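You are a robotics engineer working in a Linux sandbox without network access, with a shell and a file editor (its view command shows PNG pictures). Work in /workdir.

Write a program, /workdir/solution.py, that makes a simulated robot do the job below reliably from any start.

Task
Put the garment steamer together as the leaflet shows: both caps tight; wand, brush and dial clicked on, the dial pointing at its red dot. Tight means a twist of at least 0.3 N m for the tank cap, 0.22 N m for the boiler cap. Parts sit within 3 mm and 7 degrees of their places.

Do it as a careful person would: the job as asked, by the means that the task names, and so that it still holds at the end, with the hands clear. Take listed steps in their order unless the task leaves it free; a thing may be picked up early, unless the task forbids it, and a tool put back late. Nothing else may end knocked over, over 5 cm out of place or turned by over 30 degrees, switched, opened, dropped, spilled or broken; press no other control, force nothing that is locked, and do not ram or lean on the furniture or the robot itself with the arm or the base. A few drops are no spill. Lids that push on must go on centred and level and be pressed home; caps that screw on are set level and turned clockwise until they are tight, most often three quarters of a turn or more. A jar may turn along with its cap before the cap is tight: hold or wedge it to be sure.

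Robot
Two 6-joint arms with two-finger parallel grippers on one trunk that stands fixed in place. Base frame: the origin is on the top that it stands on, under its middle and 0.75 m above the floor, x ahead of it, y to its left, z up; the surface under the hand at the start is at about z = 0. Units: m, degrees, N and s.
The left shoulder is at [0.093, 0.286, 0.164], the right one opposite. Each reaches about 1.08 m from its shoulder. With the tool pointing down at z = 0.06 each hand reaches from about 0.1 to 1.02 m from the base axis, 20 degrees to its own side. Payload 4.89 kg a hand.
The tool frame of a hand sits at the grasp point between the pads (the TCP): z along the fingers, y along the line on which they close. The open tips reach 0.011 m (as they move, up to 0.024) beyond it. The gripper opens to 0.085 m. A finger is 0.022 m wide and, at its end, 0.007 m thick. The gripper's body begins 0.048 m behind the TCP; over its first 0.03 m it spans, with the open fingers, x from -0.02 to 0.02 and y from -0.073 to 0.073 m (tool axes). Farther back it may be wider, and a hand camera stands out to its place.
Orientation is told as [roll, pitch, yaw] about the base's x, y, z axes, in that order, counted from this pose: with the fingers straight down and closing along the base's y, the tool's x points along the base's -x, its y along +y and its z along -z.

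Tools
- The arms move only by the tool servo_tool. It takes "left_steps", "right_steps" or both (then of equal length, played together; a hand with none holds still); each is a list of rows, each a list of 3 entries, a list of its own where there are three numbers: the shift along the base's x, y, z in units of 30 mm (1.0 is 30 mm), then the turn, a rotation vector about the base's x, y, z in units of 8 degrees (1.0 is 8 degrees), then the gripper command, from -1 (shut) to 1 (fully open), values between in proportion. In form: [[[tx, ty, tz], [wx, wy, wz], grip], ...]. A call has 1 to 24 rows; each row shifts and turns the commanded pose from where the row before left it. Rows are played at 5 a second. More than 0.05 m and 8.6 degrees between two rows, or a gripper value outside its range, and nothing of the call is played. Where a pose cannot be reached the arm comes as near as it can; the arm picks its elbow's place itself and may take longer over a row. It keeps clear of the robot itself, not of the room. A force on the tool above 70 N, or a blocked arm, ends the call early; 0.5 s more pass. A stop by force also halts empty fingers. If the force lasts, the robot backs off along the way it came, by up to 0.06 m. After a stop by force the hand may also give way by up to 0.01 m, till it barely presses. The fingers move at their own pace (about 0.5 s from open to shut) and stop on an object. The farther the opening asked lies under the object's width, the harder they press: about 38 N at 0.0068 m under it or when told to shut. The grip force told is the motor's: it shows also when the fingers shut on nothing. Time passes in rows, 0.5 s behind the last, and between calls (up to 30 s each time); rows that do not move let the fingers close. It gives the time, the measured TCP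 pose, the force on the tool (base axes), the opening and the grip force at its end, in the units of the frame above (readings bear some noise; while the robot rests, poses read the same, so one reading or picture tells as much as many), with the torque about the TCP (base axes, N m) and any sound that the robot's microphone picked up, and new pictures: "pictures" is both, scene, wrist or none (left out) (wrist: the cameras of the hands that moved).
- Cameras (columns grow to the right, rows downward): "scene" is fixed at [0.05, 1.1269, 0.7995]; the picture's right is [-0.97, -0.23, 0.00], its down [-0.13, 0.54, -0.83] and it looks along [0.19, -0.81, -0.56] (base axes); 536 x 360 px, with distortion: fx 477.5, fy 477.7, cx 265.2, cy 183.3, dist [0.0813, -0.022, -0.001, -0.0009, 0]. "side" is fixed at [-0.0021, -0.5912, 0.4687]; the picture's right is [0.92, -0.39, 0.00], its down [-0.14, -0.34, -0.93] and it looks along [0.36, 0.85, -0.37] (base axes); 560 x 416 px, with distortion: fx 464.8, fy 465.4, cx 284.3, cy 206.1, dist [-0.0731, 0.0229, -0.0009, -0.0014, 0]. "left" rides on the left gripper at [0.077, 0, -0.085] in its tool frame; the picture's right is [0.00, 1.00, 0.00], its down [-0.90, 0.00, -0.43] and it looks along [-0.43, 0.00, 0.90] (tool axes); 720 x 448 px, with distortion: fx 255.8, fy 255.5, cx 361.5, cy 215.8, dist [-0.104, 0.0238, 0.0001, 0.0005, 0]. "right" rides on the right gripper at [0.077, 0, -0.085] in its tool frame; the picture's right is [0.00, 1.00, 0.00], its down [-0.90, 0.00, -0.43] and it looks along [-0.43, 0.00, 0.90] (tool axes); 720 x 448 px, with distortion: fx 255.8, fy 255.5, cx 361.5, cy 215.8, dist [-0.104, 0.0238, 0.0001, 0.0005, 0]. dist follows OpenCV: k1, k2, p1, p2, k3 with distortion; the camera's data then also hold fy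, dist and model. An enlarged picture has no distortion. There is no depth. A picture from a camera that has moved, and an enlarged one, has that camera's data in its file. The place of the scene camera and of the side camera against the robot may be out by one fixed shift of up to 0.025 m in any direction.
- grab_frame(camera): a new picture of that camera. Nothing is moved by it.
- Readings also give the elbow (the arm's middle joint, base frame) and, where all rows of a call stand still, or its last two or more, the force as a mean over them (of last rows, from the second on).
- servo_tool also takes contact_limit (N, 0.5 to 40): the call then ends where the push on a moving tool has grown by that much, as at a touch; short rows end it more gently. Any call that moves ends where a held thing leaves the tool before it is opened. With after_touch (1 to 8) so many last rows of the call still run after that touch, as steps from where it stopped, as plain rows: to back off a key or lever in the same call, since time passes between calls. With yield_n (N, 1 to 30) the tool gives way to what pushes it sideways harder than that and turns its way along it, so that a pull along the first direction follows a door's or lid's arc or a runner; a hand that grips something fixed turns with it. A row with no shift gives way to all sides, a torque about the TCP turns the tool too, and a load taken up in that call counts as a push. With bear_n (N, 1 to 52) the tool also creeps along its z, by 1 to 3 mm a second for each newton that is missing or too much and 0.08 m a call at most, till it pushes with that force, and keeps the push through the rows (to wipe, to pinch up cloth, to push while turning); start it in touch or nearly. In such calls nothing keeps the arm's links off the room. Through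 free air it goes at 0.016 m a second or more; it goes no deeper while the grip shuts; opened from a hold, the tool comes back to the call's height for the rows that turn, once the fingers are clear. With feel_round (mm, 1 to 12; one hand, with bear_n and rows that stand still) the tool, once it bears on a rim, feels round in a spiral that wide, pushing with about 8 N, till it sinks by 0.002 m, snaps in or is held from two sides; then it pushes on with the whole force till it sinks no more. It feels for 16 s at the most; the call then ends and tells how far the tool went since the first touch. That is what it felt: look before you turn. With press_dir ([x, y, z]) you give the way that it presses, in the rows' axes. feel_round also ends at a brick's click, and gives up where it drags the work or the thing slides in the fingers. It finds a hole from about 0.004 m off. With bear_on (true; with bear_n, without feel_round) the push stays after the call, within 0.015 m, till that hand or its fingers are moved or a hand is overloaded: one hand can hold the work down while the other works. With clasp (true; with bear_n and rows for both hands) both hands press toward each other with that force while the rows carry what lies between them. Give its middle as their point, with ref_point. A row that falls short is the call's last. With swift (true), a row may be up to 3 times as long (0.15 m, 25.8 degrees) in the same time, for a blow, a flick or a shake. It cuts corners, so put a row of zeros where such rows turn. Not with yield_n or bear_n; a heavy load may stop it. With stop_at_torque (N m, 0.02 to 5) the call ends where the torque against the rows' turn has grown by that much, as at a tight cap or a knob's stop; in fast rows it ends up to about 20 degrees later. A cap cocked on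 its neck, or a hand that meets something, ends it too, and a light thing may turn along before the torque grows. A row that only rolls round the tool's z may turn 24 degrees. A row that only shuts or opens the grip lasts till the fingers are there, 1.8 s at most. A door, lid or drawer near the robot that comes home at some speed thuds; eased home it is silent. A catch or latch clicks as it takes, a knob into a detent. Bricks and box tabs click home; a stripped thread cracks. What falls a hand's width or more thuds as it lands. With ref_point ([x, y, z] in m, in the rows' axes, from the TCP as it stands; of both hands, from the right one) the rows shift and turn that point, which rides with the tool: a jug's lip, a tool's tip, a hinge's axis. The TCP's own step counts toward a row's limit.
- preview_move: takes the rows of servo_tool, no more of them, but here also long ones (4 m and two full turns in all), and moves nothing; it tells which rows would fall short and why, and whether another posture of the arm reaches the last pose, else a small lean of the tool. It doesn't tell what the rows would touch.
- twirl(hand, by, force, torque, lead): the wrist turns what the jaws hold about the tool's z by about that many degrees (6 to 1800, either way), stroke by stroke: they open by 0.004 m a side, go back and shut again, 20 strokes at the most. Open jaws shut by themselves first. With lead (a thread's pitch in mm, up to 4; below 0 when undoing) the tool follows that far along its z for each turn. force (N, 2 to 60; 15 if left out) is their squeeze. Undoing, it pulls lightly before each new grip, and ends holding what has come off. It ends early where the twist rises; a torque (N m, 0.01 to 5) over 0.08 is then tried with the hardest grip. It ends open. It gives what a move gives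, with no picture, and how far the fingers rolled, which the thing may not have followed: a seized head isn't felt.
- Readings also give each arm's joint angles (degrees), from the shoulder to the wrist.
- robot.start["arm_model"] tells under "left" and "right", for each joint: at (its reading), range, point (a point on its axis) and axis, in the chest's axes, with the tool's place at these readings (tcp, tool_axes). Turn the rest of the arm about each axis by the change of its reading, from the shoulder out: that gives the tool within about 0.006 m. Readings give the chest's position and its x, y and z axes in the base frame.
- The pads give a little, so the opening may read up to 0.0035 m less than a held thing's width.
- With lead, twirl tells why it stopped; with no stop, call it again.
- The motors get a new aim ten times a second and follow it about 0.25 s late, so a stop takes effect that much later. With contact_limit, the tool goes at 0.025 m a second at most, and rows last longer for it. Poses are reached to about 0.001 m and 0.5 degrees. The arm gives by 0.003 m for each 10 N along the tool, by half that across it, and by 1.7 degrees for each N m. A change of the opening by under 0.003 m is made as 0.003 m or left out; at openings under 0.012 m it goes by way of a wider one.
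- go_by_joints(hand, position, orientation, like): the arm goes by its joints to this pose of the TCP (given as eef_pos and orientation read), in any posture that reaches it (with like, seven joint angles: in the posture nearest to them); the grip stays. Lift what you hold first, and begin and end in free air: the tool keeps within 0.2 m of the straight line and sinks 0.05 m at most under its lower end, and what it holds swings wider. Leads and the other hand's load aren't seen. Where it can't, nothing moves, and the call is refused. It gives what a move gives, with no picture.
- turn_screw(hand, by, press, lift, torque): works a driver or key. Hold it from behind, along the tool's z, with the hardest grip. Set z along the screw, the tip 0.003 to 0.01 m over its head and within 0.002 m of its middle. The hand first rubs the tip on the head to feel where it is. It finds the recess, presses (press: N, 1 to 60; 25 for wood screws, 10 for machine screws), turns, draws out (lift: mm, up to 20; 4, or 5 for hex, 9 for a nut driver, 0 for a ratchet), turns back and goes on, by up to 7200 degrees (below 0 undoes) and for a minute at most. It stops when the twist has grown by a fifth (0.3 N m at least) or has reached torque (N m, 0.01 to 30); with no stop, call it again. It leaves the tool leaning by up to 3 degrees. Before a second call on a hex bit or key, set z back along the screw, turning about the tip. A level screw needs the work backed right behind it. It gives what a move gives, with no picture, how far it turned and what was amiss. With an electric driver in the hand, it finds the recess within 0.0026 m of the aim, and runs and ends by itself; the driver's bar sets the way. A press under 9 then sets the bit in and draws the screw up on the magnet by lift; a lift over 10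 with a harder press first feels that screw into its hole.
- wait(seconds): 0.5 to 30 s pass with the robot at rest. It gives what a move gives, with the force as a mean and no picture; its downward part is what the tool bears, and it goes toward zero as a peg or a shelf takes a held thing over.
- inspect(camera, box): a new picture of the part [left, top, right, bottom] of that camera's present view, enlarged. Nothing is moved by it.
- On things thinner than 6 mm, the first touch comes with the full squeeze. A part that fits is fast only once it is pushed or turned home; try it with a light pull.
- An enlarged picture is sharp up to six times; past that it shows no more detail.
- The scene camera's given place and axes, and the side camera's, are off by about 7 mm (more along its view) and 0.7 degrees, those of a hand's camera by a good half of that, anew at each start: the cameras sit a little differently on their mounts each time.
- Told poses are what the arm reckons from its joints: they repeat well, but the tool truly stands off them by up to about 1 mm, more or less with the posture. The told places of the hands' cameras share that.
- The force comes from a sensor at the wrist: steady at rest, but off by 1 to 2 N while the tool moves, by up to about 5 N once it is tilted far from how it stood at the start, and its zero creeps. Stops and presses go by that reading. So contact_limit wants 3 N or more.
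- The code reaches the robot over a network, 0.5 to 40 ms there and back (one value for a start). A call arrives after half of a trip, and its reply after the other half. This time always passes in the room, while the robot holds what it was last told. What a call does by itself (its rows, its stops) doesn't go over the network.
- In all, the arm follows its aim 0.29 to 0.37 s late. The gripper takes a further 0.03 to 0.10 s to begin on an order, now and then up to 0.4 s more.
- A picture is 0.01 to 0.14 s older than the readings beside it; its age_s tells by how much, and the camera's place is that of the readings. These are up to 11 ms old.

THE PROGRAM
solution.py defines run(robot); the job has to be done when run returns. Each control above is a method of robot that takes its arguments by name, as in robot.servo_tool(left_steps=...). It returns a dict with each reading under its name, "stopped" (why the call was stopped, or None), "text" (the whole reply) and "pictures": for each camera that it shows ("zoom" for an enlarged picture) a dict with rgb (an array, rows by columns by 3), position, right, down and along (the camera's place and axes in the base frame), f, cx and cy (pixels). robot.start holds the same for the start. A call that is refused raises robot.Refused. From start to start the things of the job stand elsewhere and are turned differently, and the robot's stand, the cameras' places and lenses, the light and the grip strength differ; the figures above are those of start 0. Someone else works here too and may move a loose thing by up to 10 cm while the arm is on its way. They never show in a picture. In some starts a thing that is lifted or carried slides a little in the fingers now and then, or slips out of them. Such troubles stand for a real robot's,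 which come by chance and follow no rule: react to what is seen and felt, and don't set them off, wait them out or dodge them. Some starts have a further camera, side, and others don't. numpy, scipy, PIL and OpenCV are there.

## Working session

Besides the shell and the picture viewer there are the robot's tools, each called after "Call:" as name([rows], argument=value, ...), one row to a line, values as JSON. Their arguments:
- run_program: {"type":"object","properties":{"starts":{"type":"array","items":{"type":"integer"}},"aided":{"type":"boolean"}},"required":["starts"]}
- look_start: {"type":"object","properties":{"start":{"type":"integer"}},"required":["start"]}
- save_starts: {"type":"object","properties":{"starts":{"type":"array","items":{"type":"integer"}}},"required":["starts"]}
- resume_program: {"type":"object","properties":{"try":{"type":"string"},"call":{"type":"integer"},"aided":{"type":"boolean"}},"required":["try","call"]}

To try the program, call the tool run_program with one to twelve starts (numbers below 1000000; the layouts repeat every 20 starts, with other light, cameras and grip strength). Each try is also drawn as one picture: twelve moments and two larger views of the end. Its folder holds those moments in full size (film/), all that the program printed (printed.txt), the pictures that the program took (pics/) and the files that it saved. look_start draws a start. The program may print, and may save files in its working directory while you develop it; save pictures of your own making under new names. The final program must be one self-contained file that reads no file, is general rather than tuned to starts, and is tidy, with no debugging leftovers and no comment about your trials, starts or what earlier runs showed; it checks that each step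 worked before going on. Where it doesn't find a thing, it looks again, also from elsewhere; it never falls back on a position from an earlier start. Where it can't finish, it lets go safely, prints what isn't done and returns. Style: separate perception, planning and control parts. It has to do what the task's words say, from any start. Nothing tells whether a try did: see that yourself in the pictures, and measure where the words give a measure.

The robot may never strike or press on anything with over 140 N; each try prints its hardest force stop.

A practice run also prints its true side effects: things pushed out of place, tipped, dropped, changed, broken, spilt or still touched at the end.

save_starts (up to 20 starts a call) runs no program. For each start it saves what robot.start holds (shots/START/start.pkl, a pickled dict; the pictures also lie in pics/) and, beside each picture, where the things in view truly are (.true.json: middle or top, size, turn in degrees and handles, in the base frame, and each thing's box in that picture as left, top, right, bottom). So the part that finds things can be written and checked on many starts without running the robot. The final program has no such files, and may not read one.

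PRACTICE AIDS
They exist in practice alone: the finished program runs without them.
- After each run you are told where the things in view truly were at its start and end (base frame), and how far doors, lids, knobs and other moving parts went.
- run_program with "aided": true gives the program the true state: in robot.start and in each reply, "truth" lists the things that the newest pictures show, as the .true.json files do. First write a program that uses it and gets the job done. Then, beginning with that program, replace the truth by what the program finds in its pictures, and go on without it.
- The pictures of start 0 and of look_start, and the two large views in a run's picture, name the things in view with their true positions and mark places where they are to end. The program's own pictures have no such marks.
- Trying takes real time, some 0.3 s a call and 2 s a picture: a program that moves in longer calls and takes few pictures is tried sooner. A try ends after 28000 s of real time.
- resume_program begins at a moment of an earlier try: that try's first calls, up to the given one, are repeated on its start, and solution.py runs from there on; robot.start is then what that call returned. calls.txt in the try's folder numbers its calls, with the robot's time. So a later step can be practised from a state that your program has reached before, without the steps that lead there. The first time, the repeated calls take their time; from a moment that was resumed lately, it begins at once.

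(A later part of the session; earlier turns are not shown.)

Call:
run_program(starts=[119,120,121,122,123,124,125,126,127,128,129,130])

```text
start 119: the program ran to its end; ended at 821 s after 317 calls; force stops 0; side effects: none; picture: runs/038_start119/film.png
truly, at the start (base frame, m): steamer base middle [0.317, 0.107, 0.036], turned 154.0 degrees; limescale trap middle [0.245, 0.328, 0.032], turned -90.0 degrees; seal ring middle [0.223, -0.084, 0.008], turned -87.0 degrees; water tank middle [0.415, 0.3, 0.045], turned -90.0 degrees; filter cartridge middle [0.33, 0.326, 0.039], turned -90.0 degrees; boiler cap middle [0.295, -0.081, 0.022], turned -87.0 degrees; steam dial middle [0.211, 0.282, 0.012], turned -140.0 degrees; tank cap middle [0.285, 0.28, 0.02], turned -90.0 degrees; steam wand middle [0.431, -0.074, 0.072], turned -87.0 degrees; fabric brush middle [0.363, -0.077, 0.013], turned -87.0 degrees; front flap middle [0.575, 0.523, 0.379], turned to 0.0 degrees (shut 0.0, open 90.0); front flap middle [0.57, 0.533, 0.295], turned to 0.0 degrees (shut 0.0, open 90.0); front flap middle [0.569, 0.506, 0.462], turned to 0.0 degrees (shut 0.0, open 90.0); steamer leaflet middle [0.69, 0.108, 0.3], turned -90.0 degrees; front flap middle [0.572, 0.537, 0.211], turned to 0.0 degrees (shut 0.0, open 90.0); front flap middle [0.579, 0.165, 0.127], turned to 0.0 degrees (shut 0.0, open 90.0)
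truly, at the end (base frame, m): steamer base middle [0.316, 0.105, 0.036], turned 152.0 degrees; limescale trap middle [0.293, 0.093, 0.06], turned -108.0 degrees; seal ring middle [0.292, 0.093, 0.054], turned -104.0 degrees; water tank middle [0.415, 0.3, 0.045], turned -90.0 degrees; filter cartridge middle [0.33, 0.326, 0.039], turned -90.0 degrees; boiler cap middle [0.293, 0.093, 0.075], turned 84.0 degrees; steam dial middle [0.29, 0.153, 0.059], turned 152.0 degrees; tank cap middle [0.285, 0.28, 0.02], turned -90.0 degrees; steam wand middle [0.431, -0.074, 0.072], turned -87.0 degrees; fabric brush middle [0.363, -0.077, 0.013], turned -87.0 degrees; front flap middle [0.569, 0.506, 0.462], turned to 0.0 degrees (shut 0.0, open 90.0); front flap middle [0.575, 0.523, 0.379], turned to 0.0 degrees (shut 0.0, open 90.0); front flap middle [0.579, 0.165, 0.127], turned to 0.0 degrees (shut 0.0, open 90.0); front flap middle [0.57, 0.533, 0.295], turned to 0.0 degrees (shut 0.0, open 90.0); steamer leaflet middle [0.69, 0.108, 0.3], turned -90.0 degrees; front flap middle [0.572, 0.537, 0.211], turned to 0.0 degrees (shut 0.0, open 90.0)
truly, parts that move: front flap turns from 0 (shut) to 90 (open) degrees: 0 at the start, 0 to 0 on the way, 0 at the end; front flap turns from 0 (shut) to 90 (open) degrees: 0 at the start, 0 to 0 on the way, 0 at the end; front flap turns from 0 (shut) to 90 (open) degrees: 0 at the start, 0 to 0 on the way, 0 at the end; front flap turns from 0 (shut) to 90 (open) degrees: 0 at the start, 0 to 0 on the way, 0 at the end; front flap turns from 0 (shut) to 90 (open) degrees: 0 at the start, 0 to 0 on the way, 0 at the end; front flap turns from 0 (shut) to 90 (open) degrees: 0 at the start, 0 to 0 on the way, 0 at the end;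 front flap turns from 0 (shut) to 90 (open) degrees: 0 at the start, 0 to 0 on the way, 0 at the end; dust flap turns from 0 (shut) to 60 (open) degrees: 0 at the start, 0 to 0 on the way, 0 at the end
101s #66 seal ring: stopped in row 6 (right hand): the held thing left the tool; the commanded pose is now the measured one
332s #164 dial: it is not home
432s #207 dial: the dial is nowhere to be seen
522s #234 dial: the dial is nowhere to be seen
611s #261 dial: the dial is nowhere to be seen
700s #288 dial: the dial is nowhere to be seen
788s #315 dial: the dial is nowhere to be seen
820s #316 Stopped: gave up on the dial
821s #317 Not done: dial, water tank, filter, tank cap, wand, brush

start 120: the program ran to its end; ended at 504 s after 262 calls; force stops 0; side effects: none; picture: runs/038_start120/film.png
truly, at the start (base frame, m): steamer base middle [0.32, 0.087, 0.036], turned 159.0 degrees; limescale trap middle [0.245, 0.328, 0.032], turned -90.0 degrees; seal ring middle [0.219, -0.068, 0.008], turned -91.0 degrees; water tank middle [0.415, 0.3, 0.045], turned -90.0 degrees; filter cartridge middle [0.33, 0.326, 0.039], turned -90.0 degrees; boiler cap middle [0.287, -0.051, 0.022], turned 80.0 degrees; steam dial middle [0.211, 0.282, 0.012], turned -140.0 degrees; tank cap middle [0.285, 0.28, 0.02], turned -90.0 degrees; steam wand middle [0.427, -0.07, 0.072], turned -91.0 degrees; fabric brush middle [0.359, -0.069, 0.013], turned -91.0 degrees; front flap middle [0.57, 0.533, 0.295], turned to 0.0 degrees (shut 0.0, open 90.0); front flap middle [0.572, 0.537, 0.211], turned to 0.0 degrees (shut 0.0, open 90.0); front flap middle [0.575, 0.523, 0.379], turned to 0.0 degrees (shut 0.0, open 90.0); front flap middle [0.578,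 0.54, 0.127], turned to 0.0 degrees (shut 0.0, open 90.0); steamer leaflet middle [0.69, 0.108, 0.3], turned -90.0 degrees; front flap middle [0.569, 0.506, 0.462], turned to 0.0 degrees (shut 0.0, open 90.0)
truly, at the end (base frame, m): steamer base middle [0.324, 0.08, 0.036], turned 138.0 degrees; limescale trap middle [0.299, 0.073, 0.06], turned -132.0 degrees; seal ring middle [0.299, 0.073, 0.054], turned -133.0 degrees; water tank middle [0.368, 0.04, 0.091], turned 139.0 degrees; filter cartridge middle [0.368, 0.039, 0.112], turned -113.0 degrees; boiler cap middle [0.298, 0.073, 0.075], turned 68.0 degrees; steam dial middle [0.311, 0.133, 0.059], turned 138.0 degrees; tank cap middle [0.368, 0.04, 0.137], turned 35.0 degrees; steam wand middle [0.254, 0.114, 0.118], turned 137.0 degrees; fabric brush middle [0.257, 0.117, 0.18], turned 137.0 degrees; tank tray middle [0.325, 0.3, 0.012], turned -90.0 degrees; wand tray middle [0.325, -0.074, 0.011], turned -90.0 degrees; front flap middle [0.579, 0.165, 0.127], turned to 0.0 degrees (shut 0.0, open 90.0); front flap middle [0.573, 0.166, 0.043], turned to 0.0 degrees (shut 0.0, open 90.0); steamer leaflet middle [0.69, 0.108, 0.3], turned -90.0 degrees
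truly, parts that move: front flap turns from 0 (shut) to 90 (open) degrees: 0 at the start, 0 to 0 on the way, 0 at the end; front flap turns from 0 (shut) to 90 (open) degrees: 0 at the start, 0 to 0 on the way, 0 at the end; front flap turns from 0 (shut) to 90 (open) degrees: 0 at the start, 0 to 0 on the way, 0 at the end; front flap turns from 0 (shut) to 90 (open) degrees: 0 at the start, 0 to 0 on the way, 0 at the end; front flap turns from 0 (shut) to 90 (open) degrees: 0 at the start, 0 to 0 on the way, 0 at the end; front flap turns from 0 (shut) to 90 (open) degrees: 0 at the start, 0 to 0 on the way, 0 at the end; front flap turns from 0 (shut) to 90 (open) degrees: 0 at the start, 0 to 0 on the way, 0 at the end; front flap turns from 0 (shut) to 90 (open) degrees: 0 at the start, 0 to 0 on the way, 0 at the end
504s #262 The steamer is put together.

start 121: the program ran to its end; ended at 489 s after 264 calls; force stops 0; side effects: none; picture: runs/038_start121/film.png
truly, at the start (base frame, m): steamer base middle [0.322, 0.104, 0.036], turned 71.0 degrees; limescale trap middle [0.245, 0.328, 0.032], turned -90.0 degrees; seal ring middle [0.221, -0.084, 0.008], turned -92.0 degrees; water tank middle [0.415, 0.3, 0.045], turned -90.0 degrees; filter cartridge middle [0.33, 0.326, 0.039], turned -90.0 degrees; boiler cap middle [0.293, -0.086, 0.022], turned -92.0 degrees; steam dial middle [0.211, 0.282, 0.012], turned -140.0 degrees; tank cap middle [0.285, 0.28, 0.02], turned -90.0 degrees; steam wand middle [0.429, -0.09, 0.072], turned -92.0 degrees; fabric brush middle [0.361, -0.088, 0.013], turned -92.0 degrees; front flap middle [0.575, 0.523, 0.379], turned to 0.0 degrees (shut 0.0, open 90.0); front flap middle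 [0.57, 0.533, 0.295], turned to 0.0 degrees (shut 0.0, open 90.0); front flap middle [0.569, 0.506, 0.462], turned to 0.0 degrees (shut 0.0, open 90.0); front flap middle [0.572, 0.537, 0.211], turned to 0.0 degrees (shut 0.0, open 90.0); front flap middle [0.569, 0.498, 0.546], turned to 0.0 degrees (shut 0.0, open 90.0); front flap middle [0.578, 0.54, 0.127], turned to 0.0 degrees (shut 0.0, open 90.0)
truly, at the end (base frame, m): steamer base middle [0.321, 0.104, 0.036], turned 72.0 degrees; limescale trap middle [0.305, 0.123, 0.06], turned -99.0 degrees; seal ring middle [0.305, 0.124, 0.054], turned -38.0 degrees; water tank middle [0.303, 0.047, 0.091], turned 73.0 degrees; filter cartridge middle [0.303, 0.047, 0.112], turned -96.0 degrees; boiler cap middle [0.305, 0.124, 0.075], turned -38.0 degrees; steam dial middle [0.364, 0.137, 0.059], turned 71.0 degrees; tank cap middle [0.303, 0.047, 0.137], turned 39.0 degrees; steam wand middle [0.323, 0.181, 0.118], turned -108.0 degrees; fabric brush middle [0.327, 0.179, 0.18], turned 72.0 degrees; front flap middle [0.579, 0.165, 0.127], turned to 0.0 degrees (shut 0.0, open 90.0); tank tray middle [0.325, 0.3, 0.012], turned -90.0 degrees; front flap middle [0.573, 0.166, 0.043], turned to 0.0 degrees (shut 0.0, open 90.0); steamer leaflet middle [0.69, 0.108, 0.3], turned -90.0 degrees; wand tray middle [0.329, -0.087, 0.011], turned -92.0 degrees; mailer box lid middle [0.728, 0.164, 0.166], turned to -0.0 degrees (shut 0.0, open 112.0)
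truly, parts that move: front flap turns from 0 (shut) to 90 (open) degrees: 0 at the start, 0 to 0 on the way, 0 at the end; front flap turns from 0 (shut) to 90 (open) degrees: 0 at the start, 0 to 0 on the way, 0 at the end; front flap turns from 0 (shut) to 90 (open) degrees: 0 at the start, 0 to 0 on the way, 0 at the end; front flap turns from 0 (shut) to 90 (open) degrees: 0 at the start, 0 to 0 on the way, 0 at the end; front flap turns from 0 (shut) to 90 (open) degrees: 0 at the start, 0 to 0 on the way, 0 at the end; front flap turns from 0 (shut) to 90 (open) degrees: 0 at the start, 0 to 0 on the way, 0 at the end; front flap turns from 0 (shut) to 90 (open) degrees: 0 at the start, 0 to 0 on the way, 0 at the end; front flap turns from 0 (shut) to 90 (open) degrees: 0 at the start, 0 to 0 on the way, 0 at the end
489s #264 The steamer is put together.

start 122: the program ran to its end; ended at 562 s after 292 calls; force stops 0; side effects: none; picture: runs/038_start122/film.png
truly, at the start (base frame, m): steamer base middle [0.294, 0.108, 0.036], turned -108.0 degrees; limescale trap middle [0.245, 0.328, 0.032], turned -90.0 degrees; seal ring middle [0.217, -0.1, 0.008], turned -90.0 degrees; water tank middle [0.415, 0.3, 0.045], turned -90.0 degrees; filter cartridge middle [0.33, 0.326, 0.039], turned -90.0 degrees; boiler cap middle [0.289, -0.1, 0.022], turned -90.0 degrees; steam dial middle [0.211, 0.282, 0.012], turned -140.0 degrees; tank cap middle [0.285, 0.28, 0.02], turned -90.0 degrees; steam wand middle [0.425, -0.1, 0.072], turned -90.0 degrees; fabric brush middle [0.357, -0.1, 0.013], turned -90.0 degrees; front flap middle [0.57, 0.533, 0.295], turned to 0.0 degrees (shut 0.0, open 90.0); front flap middle [0.572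, 0.537, 0.211], turned to 0.0 degrees (shut 0.0, open 90.0); front flap middle [0.575, 0.523, 0.379], turned to 0.0 degrees (shut 0.0, open 90.0); front flap middle [0.569, 0.506, 0.462], turned to 0.0 degrees (shut 0.0, open 90.0); front flap middle [0.578, 0.54, 0.127], turned to 0.0 degrees (shut 0.0, open 90.0); steamer leaflet middle [0.69, 0.108, 0.3], turned -90.0 degrees
truly, at the end (base frame, m): steamer base middle [0.287, 0.109, 0.036], turned -116.0 degrees; limescale trap middle [0.301, 0.088, 0.06], turned -138.0 degrees; seal ring middle [0.301, 0.087, 0.054], turned -66.0 degrees; water tank middle [0.313, 0.163, 0.091], turned -115.0 degrees; filter cartridge middle [0.313, 0.162, 0.112], turned -101.0 degrees; boiler cap middle [0.3, 0.087, 0.075], turned -46.0 degrees; steam dial middle [0.24, 0.081, 0.059], turned -117.0 degrees; tank cap middle [0.313, 0.163, 0.137], turned -137.0 degrees; steam wand middle [0.274, 0.033, 0.118], turned -116.0 degrees; fabric brush middle [0.27, 0.035, 0.18], turned -116.0 degrees; wand tray middle [0.325, -0.1, 0.011], turned -90.0 degrees; front flap middle [0.579, 0.165, 0.127], turned to 0.0 degrees (shut 0.0, open 90.0); tank tray middle [0.325, 0.3, 0.012], turned -90.0 degrees; front flap middle [0.573, 0.166, 0.043], turned to 0.0 degrees (shut 0.0, open 90.0); steamer leaflet middle [0.69, 0.108, 0.3], turned -90.0 degrees
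truly, parts that move: front flap turns from 0 (shut) to 90 (open) degrees: 0 at the start, 0 to 0 on the way, 0 at the end; front flap turns from 0 (shut) to 90 (open) degrees: 0 at the start, 0 to 0 on the way, 0 at the end; front flap turns from 0 (shut) to 90 (open) degrees: 0 at the start, 0 to 0 on the way, 0 at the end; front flap turns from 0 (shut) to 90 (open) degrees: 0 at the start, 0 to 0 on the way, 0 at the end; front flap turns from 0 (shut) to 90 (open) degrees: 0 at the start, 0 to 0 on the way, 0 at the end; front flap turns from 0 (shut) to 90 (open) degrees: 0 at the start, 0 to 0 on the way, 0 at the end; front flap turns from 0 (shut) to 90 (open) degrees: 0 at the start, 0 to 0 on the way, 0 at the end; front flap turns from 0 (shut) to 90 (open) degrees: 0 at the start, 0 to 0 on the way, 0 at the end
73s #39 limescale trap: stopped in row 10 (right hand): the held thing left the tool; the commanded pose is now the measured one
562s #292 The steamer is put together.

start 123: the program ran to its end; ended at 537 s after 283 calls; force stops 0; side effects: none; picture: runs/038_start123/film.png
truly, at the start (base frame, m): steamer base middle [0.204, 0.108, 0.036], turned 23.0 degrees; limescale trap middle [0.245, 0.328, 0.032], turned -90.0 degrees; seal ring middle [0.224, -0.094, 0.008], turned -176.0 degrees; water tank middle [0.415, 0.3, 0.045], turned -90.0 degrees; filter cartridge middle [0.33, 0.326, 0.039], turned -90.0 degrees; boiler cap middle [0.291, -0.053, 0.022], turned -17.0 degrees; steam dial middle [0.211, 0.282, 0.012], turned -140.0 degrees; tank cap middle [0.285, 0.28, 0.02], turned -90.0 degrees; steam wand middle [0.433, -0.088, 0.072], turned -94.0 degrees; fabric brush middle [0.364, -0.083, 0.013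], turned -94.0 degrees; front flap middle [0.57, 0.533, 0.295], turned to 0.0 degrees (shut 0.0, open 90.0); front flap middle [0.572, 0.537, 0.211], turned to 0.0 degrees (shut 0.0, open 90.0); front flap middle [0.575, 0.523, 0.379], turned to 0.0 degrees (shut 0.0, open 90.0); front flap middle [0.578, 0.54, 0.127], turned to 0.0 degrees (shut 0.0, open 90.0); steamer leaflet middle [0.69, 0.108, 0.3], turned -90.0 degrees; front flap middle [0.569, 0.506, 0.462], turned to 0.0 degrees (shut 0.0, open 90.0)
truly, at the end (base frame, m): steamer base middle [0.204, 0.103, 0.036], turned 15.0 degrees; limescale trap middle [0.211, 0.129, 0.06], turned -103.0 degrees; seal ring middle [0.211, 0.127, 0.054], turned -154.0 degrees; water tank middle [0.147, 0.087, 0.091], turned 16.0 degrees; filter cartridge middle [0.148, 0.086, 0.112], turned -98.0 degrees; boiler cap middle [0.212, 0.128, 0.075], turned 61.0 degrees; steam dial middle [0.255, 0.086, 0.059], turned 16.0 degrees; tank cap middle [0.147, 0.087, 0.137], turned 64.0 degrees; steam wand middle [0.27, 0.144, 0.118], turned 16.0 degrees; fabric brush middle [0.271, 0.14, 0.18], turned 16.0 degrees; tank tray middle [0.325, 0.3, 0.012], turned -90.0 degrees; front flap middle [0.579, 0.165, 0.127], turned to 0.0 degrees (shut 0.0, open 90.0); wand tray middle [0.333, -0.081, 0.011], turned -94.0 degrees; front flap middle [0.573, 0.166, 0.043], turned to 0.0 degrees (shut 0.0, open 90.0); steamer leaflet middle [0.69, 0.108, 0.3], turned -90.0 degrees
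truly, parts that move: front flap turns from 0 (shut) to 90 (open) degrees: 0 at the start, 0 to 0 on the way, 0 at the end; front flap turns from 0 (shut) to 90 (open) degrees: 0 at the start, 0 to 0 on the way, 0 at the end; front flap turns from 0 (shut) to 90 (open) degrees: 0 at the start, 0 to 0 on the way, 0 at the end; front flap turns from 0 (shut) to 90 (open) degrees: 0 at the start, 0 to 0 on the way, 0 at the end; front flap turns from 0 (shut) to 90 (open) degrees: 0 at the start, 0 to 0 on the way, 0 at the end; front flap turns from 0 (shut) to 90 (open) degrees: 0 at the start, 0 to 0 on the way, 0 at the end; front flap turns from 0 (shut) to 90 (open) degrees: 0 at the start, 0 to 0 on the way, 0 at the end; front flap turns from 0 (shut) to 90 (open) degrees: 0 at the start, 0 to 0 on the way, 0 at the end
333s #186 tank cap: it has moved
537s #283 The steamer is put together.

start 124: the program ran to its end; ended at 481 s after 264 calls; force stops 0; side effects: none; picture: runs/038_start124/film.png
truly, at the start (base frame, m): steamer base middle [0.304, 0.106, 0.036], turned -64.0 degrees; limescale trap middle [0.245, 0.328, 0.032], turned -90.0 degrees; seal ring middle [0.225, -0.084, 0.008], turned -89.0 degrees; water tank middle [0.415, 0.3, 0.045], turned -90.0 degrees; filter cartridge middle [0.33, 0.326, 0.039], turned -90.0 degrees; boiler cap middle [0.297, -0.083, 0.022], turned -89.0 degrees; steam dial middle [0.211, 0.282, 0.012], turned -140.0 degrees; tank cap middle [0.285, 0.28, 0.02], turned -90.0 degrees; steam wand middle [0.433, -0.081, 0.072], turned -89.0 degrees; fabric brush middle [0.364, -0.082, 0.013], turned -89.0 degrees; front flap middle [0.57, 0.533, 0.295], turned to 0.0 degrees (shut 0.0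, open 90.0); front flap middle [0.575, 0.523, 0.379], turned to 0.0 degrees (shut 0.0, open 90.0); front flap middle [0.569, 0.506, 0.462], turned to 0.0 degrees (shut 0.0, open 90.0); front flap middle [0.572, 0.537, 0.211], turned to 0.0 degrees (shut 0.0, open 90.0); front flap middle [0.569, 0.498, 0.546], turned to 0.0 degrees (shut 0.0, open 90.0); mailer box lid middle [0.718, 0.533, 0.334], turned to -0.0 degrees (shut 0.0, open 112.0)
truly, at the end (base frame, m): steamer base middle [0.303, 0.106, 0.036], turned -66.0 degrees; limescale trap middle [0.329, 0.101, 0.06], turned -106.0 degrees; seal ring middle [0.329, 0.101, 0.054], turned -145.0 degrees; water tank middle [0.278, 0.16, 0.091], turned -65.0 degrees; filter cartridge middle [0.278, 0.161, 0.112], turned -95.0 degrees; boiler cap middle [0.329, 0.102, 0.075], turned -46.0 degrees; steam dial middle [0.293, 0.052, 0.059], turned -67.0 degrees; tank cap middle [0.278, 0.16, 0.137], turned -134.0 degrees; steam wand middle [0.353, 0.047, 0.118], turned -66.0 degrees; fabric brush middle [0.349, 0.045, 0.18], turned -66.0 degrees; front flap middle [0.579, 0.165, 0.127], turned to 0.0 degrees (shut 0.0, open 90.0); wand tray middle [0.333, -0.082, 0.011], turned -89.0 degrees; steamer leaflet middle [0.69, 0.108, 0.3], turned -90.0 degrees; front flap middle [0.573, 0.166, 0.043], turned to 0.0 degrees (shut 0.0, open 90.0); tank tray middle [0.325, 0.3, 0.012], turned -90.0 degrees; dust flap middle [0.73, -0.003, 0.132], turned to 0.0 degrees (shut 0.0, open 60.0)
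truly, parts that move: front flap turns from 0 (shut) to 90 (open) degrees: 0 at the start, 0 to 0 on the way, 0 at the end; front flap turns from 0 (shut) to 90 (open) degrees: 0 at the start, 0 to 0 on the way, 0 at the end; front flap turns from 0 (shut) to 90 (open) degrees: 0 at the start, 0 to 0 on the way, 0 at the end; front flap turns from 0 (shut) to 90 (open) degrees: 0 at the start, 0 to 0 on the way, 0 at the end; front flap turns from 0 (shut) to 90 (open) degrees: 0 at the start, 0 to 0 on the way, 0 at the end; mailer box lid turns from 0 (shut) to 112 (open) degrees: -0 at the start, -0 to -0 on the way, -0 at the end; front flap turns from 0 (shut) to 90 (open) degrees: 0 at the start, 0 to 0 on the way, 0 at the end; front flap turns from 0 (shut) to 90 (open) degrees: 0 at the start, 0 to 0 on the way, 0 at the end
481s #264 The steamer is put together.

start 125: the program ran to its end; ended at 703 s after 298 calls; force stops 0; side effects: none; picture: runs/038_start125/film.png
truly, at the start (base frame, m): steamer base middle [0.242, 0.126, 0.036], turned -179.0 degrees; limescale trap middle [0.245, 0.328, 0.032], turned -90.0 degrees; seal ring middle [0.227, -0.088, 0.008], turned -93.0 degrees; water tank middle [0.415, 0.3, 0.045], turned -90.0 degrees; filter cartridge middle [0.33, 0.326, 0.039], turned -90.0 degrees; boiler cap middle [0.298, -0.075, 0.022], turned -93.0 degrees; steam dial middle [0.211, 0.282, 0.012], turned -140.0 degrees; tank cap middle [0.285, 0.28, 0.02], turned -90.0 degrees; steam wand middle [0.434, -0.097, 0.072], turned -93.0 degrees; fabric brush middle [0.366, -0.094, 0.013], turned -93.0 degrees; front flap middle [0.57, 0.533, 0.295], turned to 0.0 degrees (shut 0.0, open 90.0); front flap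 middle [0.572, 0.537, 0.211], turned to 0.0 degrees (shut 0.0, open 90.0); front flap middle [0.575, 0.523, 0.379], turned to 0.0 degrees (shut 0.0, open 90.0); steamer leaflet middle [0.698, 0.104, 0.3], turned -90.0 degrees; front flap middle [0.578, 0.54, 0.127], turned to 0.0 degrees (shut 0.0, open 90.0); front flap middle [0.569, 0.506, 0.462], turned to 0.0 degrees (shut 0.0, open 90.0)
truly, at the end (base frame, m): steamer base middle [0.241, 0.125, 0.036], turned 177.0 degrees; limescale trap middle [0.227, 0.103, 0.06], turned -103.0 degrees; seal ring middle [0.226, 0.103, 0.054], turned -87.0 degrees; water tank middle [0.301, 0.122, 0.091], turned 178.0 degrees; filter cartridge middle [0.3, 0.122, 0.112], turned -99.0 degrees; boiler cap middle [0.226, 0.103, 0.075], turned -46.0 degrees; steam dial middle [0.198, 0.157, 0.059], turned 177.0 degrees; tank cap middle [0.301, 0.122, 0.137], turned -136.0 degrees; steam wand middle [0.335, -0.119, 0.034], turned -85.0 degrees; fabric brush middle [0.366, -0.094, 0.013], turned -93.0 degrees; wand tray middle [0.335, -0.092, 0.011], turned -93.0 degrees; bagged black top middle [0.307, -0.334, 0.014], turned -92.0 degrees; bagged grey top middle [0.279, -0.341, 0.033], turned -91.0 degrees; bagged orange sweatshirt middle [0.536, -0.33, 0.025], turned -93.0 degrees; bagged light blue top middle [0.279, -0.372, 0.048], turned -88.0 degrees; bagged rainbow top middle [0.335, -0.412, 0.065], turned -93.0 degrees
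truly, parts that move: front flap turns from 0 (shut) to 90 (open) degrees: 0 at the start, 0 to 0 on the way, 0 at the end; front flap turns from 0 (shut) to 90 (open) degrees: 0 at the start, 0 to 0 on the way, 0 at the end; front flap turns from 0 (shut) to 90 (open) degrees: 0 at the start, 0 to 0 on the way, 0 at the end; front flap turns from 0 (shut) to 90 (open) degrees: 0 at the start, 0 to 0 on the way, 0 at the end; front flap turns from 0 (shut) to 90 (open) degrees: 0 at the start, 0 to 0 on the way, 0 at the end; front flap turns from 0 (shut) to 90 (open) degrees: 0 at the start, 0 to 0 on the way, 0 at the end; front flap turns from 0 (shut) to 90 (open) degrees: 0 at the start, 0 to 0 on the way, 0 at the end; front flap turns from 0 (shut) to 90 (open) degrees: 0 at the start, 0 to 0 on the way, 0 at the end
440s #219 wand: stopped in row 5 (right hand): the held thing left the tool; the commanded pose is now the measured one
505s #246 wand: the wand is nowhere to be seen
601s #273 wand: the wand is nowhere to be seen
679s #290 wand: it cannot be reached
688s #293 wand: it cannot be reached
696s #296 wand: it cannot be reached
702s #297 Stopped: gave up on the wand
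703s #298 Not done: wand, brush

start 126: the program ran to its end; ended at 547 s after 288 calls; force stops 0; side effects: none; picture: runs/038_start126/film.png
truly, at the start (base frame, m): steamer base middle [0.306, 0.1, 0.036], turned -57.0 degrees; limescale trap middle [0.245, 0.328, 0.032], turned -90.0 degrees; seal ring middle [0.217, -0.1, 0.008], turned -90.0 degrees; water tank middle [0.415, 0.3, 0.045], turned -90.0 degrees; filter cartridge middle [0.33, 0.326, 0.039], turned -90.0 degrees; boiler cap middle [0.289, -0.1, 0.022], turned -90.0 degrees; steam dial middle [0.211, 0.282, 0.012], turned -140.0 degrees; tank cap middle [0.285, 0.28, 0.02], turned -90.0 degrees; steam wand middle [0.425, -0.1, 0.072], turned -90.0 degrees; fabric brush middle [0.357, -0.1, 0.013], turned -90.0 degrees; front flap middle [0.575, 0.523, 0.379], turned to 0.0 degrees (shut 0.0, open 90.0); front flap middle [0.57, 0.533, 0.295], turned to 0.0 degrees (shut 0.0, open 90.0); steamer leaflet middle [0.69, 0.108, 0.3], turned -90.0 degrees; front flap middle [0.569, 0.506, 0.462], turned to 0.0 degrees (shut 0.0, open 90.0); dust flap middle [0.73, -0.003, 0.132], turned to 0.0 degrees (shut 0.0, open 60.0); front flap middle [0.572, 0.537, 0.211], turned to 0.0 degrees (shut 0.0, open 90.0)
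truly, at the end (base frame, m): steamer base middle [0.306, 0.1, 0.036], turned -58.0 degrees; limescale trap middle [0.333, 0.1, 0.06], turned -108.0 degrees; seal ring middle [0.333, 0.1, 0.054], turned -128.0 degrees; water tank middle [0.274, 0.151, 0.091], turned -57.0 degrees; filter cartridge middle [0.273, 0.151, 0.112], turned -97.0 degrees; boiler cap middle [0.332, 0.099, 0.075], turned -40.0 degrees; steam dial middle [0.305, 0.046, 0.059], turned -58.0 degrees; tank cap middle [0.274, 0.151, 0.137], turned -132.0 degrees; steam wand middle [0.364, 0.048, 0.118], turned -58.0 degrees; fabric brush middle [0.36, 0.046, 0.18], turned -58.0 degrees; front flap middle [0.579, 0.165, 0.127], turned to 0.0 degrees (shut 0.0, open 90.0); wand tray middle [0.325, -0.1, 0.011], turned -90.0 degrees; steamer leaflet middle [0.69, 0.108, 0.3], turned -90.0 degrees; front flap middle [0.573, 0.166, 0.043], turned to 0.0 degrees (shut 0.0, open 90.0); tank tray middle [0.325, 0.3, 0.012], turned -90.0 degrees; dust flap middle [0.73, -0.003, 0.132], turned to 0.0 degrees (shut 0.0, open 60.0)
truly, parts that move: front flap turns from 0 (shut) to 90 (open) degrees: 0 at the start, 0 to 0 on the way, 0 at the end; front flap turns from 0 (shut) to 90 (open) degrees: 0 at the start, 0 to 0 on the way, 0 at the end; front flap turns from 0 (shut) to 90 (open) degrees: 0 at the start, 0 to 0 on the way, 0 at the end; dust flap turns from 0 (shut) to 60 (open) degrees: 0 at the start, 0 to 0 on the way, 0 at the end; front flap turns from 0 (shut) to 90 (open) degrees: 0 at the start, 0 to 0 on the way, 0 at the end; front flap turns from 0 (shut) to 90 (open) degrees: 0 at the start, 0 to 0 on the way, 0 at the end; front flap turns from 0 (shut) to 90 (open) degrees: 0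 at the start, 0 to 0 on the way, 0 at the end; front flap turns from 0 (shut) to 90 (open) degrees: 0 at the start, 0 to 0 on the way, 0 at the end
273s #140 water tank: stopped in row 6 (right hand): the held thing left the tool; the commanded pose is now the measured one
547s #288 The steamer is put together.

start 127: the program ran to its end; ended at 542 s after 291 calls; force stops 0; side effects: none; picture: runs/038_start127/film.png
truly, at the start (base frame, m): steamer base middle [0.223, 0.058, 0.036], turned -177.0 degrees; limescale trap middle [0.245, 0.278, 0.032], turned -90.0 degrees; seal ring middle [0.223, -0.127, 0.008], turned -91.0 degrees; water tank middle [0.415, 0.25, 0.045], turned -90.0 degrees; filter cartridge middle [0.33, 0.276, 0.039], turned -90.0 degrees; boiler cap middle [0.295, -0.127, 0.022], turned -91.0 degrees; steam dial middle [0.211, 0.232, 0.012], turned -140.0 degrees; tank cap middle [0.285, 0.23, 0.02], turned -90.0 degrees; steam wand middle [0.431, -0.129, 0.072], turned -91.0 degrees; fabric brush middle [0.363, -0.128, 0.013], turned -91.0 degrees; front flap middle [0.57, 0.483, 0.295], turned to 0.0 degrees (shut 0.0, open 90.0); front flap middle [0.572, 0.487, 0.211], turned to 0.0 degrees (shut 0.0, open 90.0); front flap middle [0.575, 0.473, 0.379], turned to 0.0 degrees (shut 0.0, open 90.0); front flap middle [0.578, 0.49, 0.127], turned to 0.0 degrees (shut 0.0, open 90.0); front flap middle [0.569, 0.456, 0.462], turned to 0.0 degrees (shut 0.0, open 90.0); mailer box middle [0.718, 0.483, 0.294], turned -90.0 degrees
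truly, at the end (base frame, m): steamer base middle [0.223, 0.059, 0.036], turned 171.0 degrees; limescale trap middle [0.205, 0.04, 0.06], turned -108.0 degrees; seal ring middle [0.205, 0.041, 0.054], turned -90.0 degrees; water tank middle [0.282, 0.05, 0.091], turned 172.0 degrees; filter cartridge middle [0.282, 0.051, 0.112], turned -106.0 degrees; boiler cap middle [0.205, 0.04, 0.075], turned 82.0 degrees; steam dial middle [0.183, 0.096, 0.059], turned 170.0 degrees; tank cap middle [0.282, 0.05, 0.137], turned -138.0 degrees; steam wand middle [0.146, 0.05, 0.118], turned 170.0 degrees; fabric brush middle [0.147, 0.054, 0.18], turned 170.0 degrees; wand tray middle [0.331, -0.128, 0.011], turned -91.0 degrees; tank tray middle [0.325, 0.25, 0.012], turned -90.0 degrees
truly, parts that move: front flap turns from 0 (shut) to 90 (open) degrees: 0 at the start, 0 to 0 on the way, 0 at the end; front flap turns from 0 (shut) to 90 (open) degrees: 0 at the start, 0 to 0 on the way, 0 at the end; front flap turns from 0 (shut) to 90 (open) degrees: 0 at the start, 0 to 0 on the way, 0 at the end; front flap turns from 0 (shut) to 90 (open) degrees: 0 at the start, 0 to 0 on the way, 0 at the end; front flap turns from 0 (shut) to 90 (open) degrees: 0 at the start, 0 to 0 on the way, 0 at the end; front flap turns from 0 (shut) to 90 (open) degrees: 0 at the start, 0 to 0 on the way, 0 at the end; front flap turns from 0 (shut) to 90 (open) degrees: 0 at the start, 0 to 0 on the way, 0 at the end; front flap turns from 0 (shut) to 90 (open) degrees: 0 at the start, 0 to 0 on the way, 0 at the end
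96s #64 seal ring: it is not properly in the fingers
542s #291 The steamer is put together.

start 128: the program ran to its end; ended at 490 s after 268 calls; force stops 0; side effects: none; picture: runs/038_start128/film.png
truly, at the start (base frame, m): steamer base middle [0.316, 0.089, 0.036], turned 47.0 degrees; limescale trap middle [0.245, 0.328, 0.032], turned -90.0 degrees; seal ring middle [0.22, -0.104, 0.008], turned -68.0 degrees; water tank middle [0.415, 0.3, 0.045], turned -90.0 degrees; filter cartridge middle [0.33, 0.326, 0.039], turned -90.0 degrees; boiler cap middle [0.293, -0.09, 0.022], turned -90.0 degrees; steam dial middle [0.211, 0.282, 0.012], turned -140.0 degrees; tank cap middle [0.285, 0.28, 0.02], turned -90.0 degrees; steam wand middle [0.429, -0.092, 0.072], turned -90.0 degrees; fabric brush middle [0.36, -0.091, 0.013], turned -90.0 degrees; front flap middle [0.57, 0.533, 0.295], turned to 0.0 degrees (shut 0.0, open 90.0); front flap middle [0.572, 0.537, 0.211], turned to 0.0 degrees (shut 0.0, open 90.0); front flap middle [0.575, 0.523, 0.379], turned to 0.0 degrees (shut 0.0, open 90.0); steamer leaflet middle [0.69, 0.108, 0.3], turned -90.0 degrees; front flap middle [0.569, 0.506, 0.462], turned to 0.0 degrees (shut 0.0, open 90.0); front flap middle [0.578, 0.54, 0.127], turned to 0.0 degrees (shut 0.0, open 90.0)
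truly, at the end (base frame, m): steamer base middle [0.316, 0.088, 0.036], turned 45.0 degrees; limescale trap middle [0.31, 0.114, 0.06], turned -105.0 degrees; seal ring middle [0.31, 0.113, 0.054], turned -36.0 degrees; water tank middle [0.273, 0.045, 0.091], turned 46.0 degrees; filter cartridge middle [0.274, 0.045, 0.112], turned -104.0 degrees; boiler cap middle [0.31, 0.113, 0.075], turned -32.0 degrees; steam dial middle [0.369, 0.098, 0.059], turned 45.0 degrees; tank cap middle [0.273, 0.045, 0.137], turned -48.0 degrees; steam wand middle [0.353, 0.155, 0.118], turned 45.0 degrees; fabric brush middle [0.356, 0.152, 0.18], turned 45.0 degrees; front flap middle [0.579, 0.165, 0.127], turned to 0.0 degrees (shut 0.0, open 90.0); tank tray middle [0.325, 0.3, 0.012], turned -90.0 degrees; front flap middle [0.573, 0.166, 0.043], turned to 0.0 degrees (shut 0.0, open 90.0); steamer leaflet middle [0.69, 0.108, 0.3], turned -90.0 degrees; wand tray middle [0.329, -0.091, 0.011], turned -90.0 degrees; mailer box lid middle [0.728, 0.164, 0.166], turned to -0.0 degrees (shut 0.0, open 112.0)
truly, parts that move: front flap turns from 0 (shut) to 90 (open) degrees: 0 at the start, 0 to 0 on the way, 0 at the end; front flap turns from 0 (shut) to 90 (open) degrees: 0 at the start, 0 to 0 on the way, 0 at the end; front flap turns from 0 (shut) to 90 (open) degrees: 0 at the start, 0 to 0 on the way, 0 at the end; front flap turns from 0 (shut) to 90 (open) degrees: 0 at the start, 0 to 0 on the way, 0 at the end; front flap turns from 0 (shut) to 90 (open) degrees: 0 at the start, 0 to 0 on the way, 0 at the end; front flap turns from 0 (shut) to 90 (open) degrees: 0 at the start, 0 to 0 on the way, 0 at the end; front flap turns from 0 (shut) to 90 (open) degrees: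 0 at the start, 0 to 0 on the way, 0 at the end; dust flap turns from 0 (shut) to 60 (open) degrees: 0 at the start, 0 to 0 on the way, 0 at the end
490s #268 The steamer is put together.

start 129: the program ran to its end; ended at 498 s after 267 calls; force stops 0; side effects: none; picture: runs/038_start129/film.png
truly, at the start (base frame, m): steamer base middle [0.309, 0.113, 0.036], turned 19.0 degrees; limescale trap middle [0.245, 0.328, 0.032], turned -90.0 degrees; seal ring middle [0.224, -0.091, 0.008], turned -91.0 degrees; water tank middle [0.415, 0.3, 0.045], turned -90.0 degrees; filter cartridge middle [0.33, 0.326, 0.039], turned -90.0 degrees; boiler cap middle [0.301, -0.109, 0.022], turned 5.0 degrees; steam dial middle [0.211, 0.282, 0.012], turned -140.0 degrees; tank cap middle [0.285, 0.28, 0.02], turned -90.0 degrees; steam wand middle [0.432, -0.095, 0.072], turned -91.0 degrees; fabric brush middle [0.364, -0.094, 0.013], turned -91.0 degrees; front flap middle [0.57, 0.533, 0.295], turned to 0.0 degrees (shut 0.0, open 90.0); front flap middle [0.572, 0.537, 0.211], turned to 0.0 degrees (shut 0.0, open 90.0); front flap middle [0.575, 0.523, 0.379], turned to 0.0 degrees (shut 0.0, open 90.0); front flap middle [0.569, 0.506, 0.462], turned to 0.0 degrees (shut 0.0, open 90.0); front flap middle [0.578, 0.54, 0.127], turned to 0.0 degrees (shut 0.0, open 90.0); steamer leaflet middle [0.69, 0.108, 0.3], turned -90.0 degrees
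truly, at the end (base frame, m): steamer base middle [0.308, 0.114, 0.036], turned 16.0 degrees; limescale trap middle [0.316, 0.138, 0.06], turned -104.0 degrees; seal ring middle [0.316, 0.14, 0.054], turned -85.0 degrees; water tank middle [0.251, 0.098, 0.091], turned 17.0 degrees; filter cartridge middle [0.25, 0.098, 0.112], turned -93.0 degrees; boiler cap middle [0.316, 0.139, 0.075], turned -178.0 degrees; steam dial middle [0.36, 0.097, 0.059], turned 16.0 degrees; tank cap middle [0.251, 0.098, 0.137], turned 42.0 degrees; steam wand middle [0.374, 0.155, 0.118], turned 16.0 degrees; fabric brush middle [0.375, 0.151, 0.18], turned 16.0 degrees; front flap middle [0.579, 0.165, 0.127], turned to 0.0 degrees (shut 0.0, open 90.0); front flap middle [0.573, 0.166, 0.043], turned to 0.0 degrees (shut 0.0, open 90.0); steamer leaflet middle [0.69, 0.108, 0.3], turned -90.0 degrees; tank tray middle [0.325, 0.3, 0.012], turned -90.0 degrees; wand tray middle [0.332, -0.093, 0.011], turned -91.0 degrees; mailer box lid middle [0.728, 0.164, 0.166], turned to -0.0 degrees (shut 0.0, open 112.0)
truly, parts that move: front flap turns from 0 (shut) to 90 (open) degrees: 0 at the start, 0 to 0 on the way, 0 at the end; front flap turns from 0 (shut) to 90 (open) degrees: 0 at the start, 0 to 0 on the way, 0 at the end; front flap turns from 0 (shut) to 90 (open) degrees: 0 at the start, 0 to 0 on the way, 0 at the end; front flap turns from 0 (shut) to 90 (open) degrees: 0 at the start, 0 to 0 on the way, 0 at the end; front flap turns from 0 (shut) to 90 (open) degrees: 0 at the start, 0 to 0 on the way, 0 at the end; front flap turns from 0 (shut) to 90 (open) degrees: 0 at the start, 0 to 0 on the way, 0 at the end; front flap turns from 0 (shut) to 90 (open) degrees: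 0 at the start, 0 to 0 on the way, 0 at the end; front flap turns from 0 (shut) to 90 (open) degrees: 0 at the start, 0 to 0 on the way, 0 at the end
498s #267 The steamer is put together.

start 130: the program ran to its end; ended at 478 s after 270 calls; force stops 0; side effects: none; picture: runs/038_start130/film.png
truly, at the start (base frame, m): steamer base middle [0.317, 0.093, 0.036], turned -100.0 degrees; limescale trap middle [0.245, 0.328, 0.032], turned -90.0 degrees; seal ring middle [0.217, -0.1, 0.008], turned -90.0 degrees; water tank middle [0.415, 0.3, 0.045], turned -90.0 degrees; filter cartridge middle [0.33, 0.326, 0.039], turned -90.0 degrees; boiler cap middle [0.289, -0.1, 0.022], turned -90.0 degrees; steam dial middle [0.211, 0.282, 0.012], turned -140.0 degrees; tank cap middle [0.285, 0.28, 0.02], turned -90.0 degrees; steam wand middle [0.425, -0.1, 0.072], turned -90.0 degrees; fabric brush middle [0.357, -0.1, 0.013], turned -90.0 degrees; front flap middle [0.575, 0.523, 0.379], turned to 0.0 degrees (shut 0.0, open 90.0); front flap middle [0.57, 0.533, 0.295], turned to 0.0 degrees (shut 0.0, open 90.0); front flap middle [0.569, 0.506, 0.462], turned to 0.0 degrees (shut 0.0, open 90.0); front flap middle [0.572, 0.537, 0.211], turned to 0.0 degrees (shut 0.0, open 90.0); steamer leaflet middle [0.69, 0.108, 0.3], turned -90.0 degrees; front flap middle [0.569, 0.498, 0.546], turned to 0.0 degrees (shut 0.0, open 90.0)
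truly, at the end (base frame, m): steamer base middle [0.316, 0.09, 0.036], turned -101.0 degrees; limescale trap middle [0.335, 0.073, 0.06], turned -111.0 degrees; seal ring middle [0.336, 0.072, 0.054], turned -171.0 degrees; water tank middle [0.328, 0.149, 0.091], turned -100.0 degrees; filter cartridge middle [0.329, 0.149, 0.112], turned -98.0 degrees; boiler cap middle [0.335, 0.072, 0.075], turned 82.0 degrees; steam dial middle [0.278, 0.052, 0.059], turned -100.0 degrees; tank cap middle [0.328, 0.149, 0.137], turned 136.0 degrees; steam wand middle [0.324, 0.014, 0.118], turned -101.0 degrees; fabric brush middle [0.32, 0.014, 0.18], turned -101.0 degrees; wand tray middle [0.325, -0.1, 0.011], turned -90.0 degrees; front flap middle [0.579, 0.165, 0.127], turned to 0.0 degrees (shut 0.0, open 90.0); steamer leaflet middle [0.69, 0.108, 0.3], turned -90.0 degrees; front flap middle [0.573, 0.166, 0.043], turned to 0.0 degrees (shut 0.0, open 90.0); tank tray middle [0.325, 0.3, 0.012], turned -90.0 degrees; dust flap middle [0.73, -0.003, 0.132], turned to 0.0 degrees (shut 0.0, open 60.0)
truly, parts that move: front flap turns from 0 (shut) to 90 (open) degrees: 0 at the start, 0 to 0 on the way, 0 at the end; front flap turns from 0 (shut) to 90 (open) degrees: 0 at the start, 0 to 0 on the way, 0 at the end; front flap turns from 0 (shut) to 90 (open) degrees: 0 at the start, 0 to 0 on the way, 0 at the end; front flap turns from 0 (shut) to 90 (open) degrees: 0 at the start, 0 to 0 on the way, 0 at the end; front flap turns from 0 (shut) to 90 (open) degrees: 0 at the start, 0 to 0 on the way, 0 at the end; front flap turns from 0 (shut) to 90 (open) degrees: 0 at the start, 0 to 0 on the way, 0 at the end; front flap turns from 0 (shut) to 90 (open) degrees: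 0 at the start, 0 to 0 on the way, 0 at the end; front flap turns from 0 (shut) to 90 (open) degrees: 0 at the start, 0 to 0 on the way, 0 at the end
478s #270 The steamer is put together.
```

```bash
cd /workdir; ls; ls runs | tail -15; wc -l work/src/*; cat work/lg.sh
```

```text
pics
runs
shots
solution.py
start0
work
037_start113
037_start114
037_start116
038_start119
038_start120
038_start121
038_start122
038_start123
038_start124
038_start125
038_start126
038_start127
038_start128
038_start129
038_start130
  204 work/src/a_model.py
  247 work/src/b_product.py
  187 work/src/c_percept.py
  178 work/src/c_scene.py
  136 work/src/c_search.py
  265 work/src/d_plan.py
  113 work/src/e_control.py
  347 work/src/f_job.py
 1677 total
#!/bin/bash
# lg.sh run from to
awk -v a=$2 -v b=$3 '{n=substr($2,2)+0; if(n>=a&&n<=b)print}' /workdir/runs/$1/log.txt | sed -E "s/stopped in row ([0-9]+) \(right hand\): the force on the tool changed.*commanded pose now */TOUCH\1/; s/'contact_limit'/lim/; s/, /,/g; s/ +/ /g" | cut -c1-${4:-250}
```

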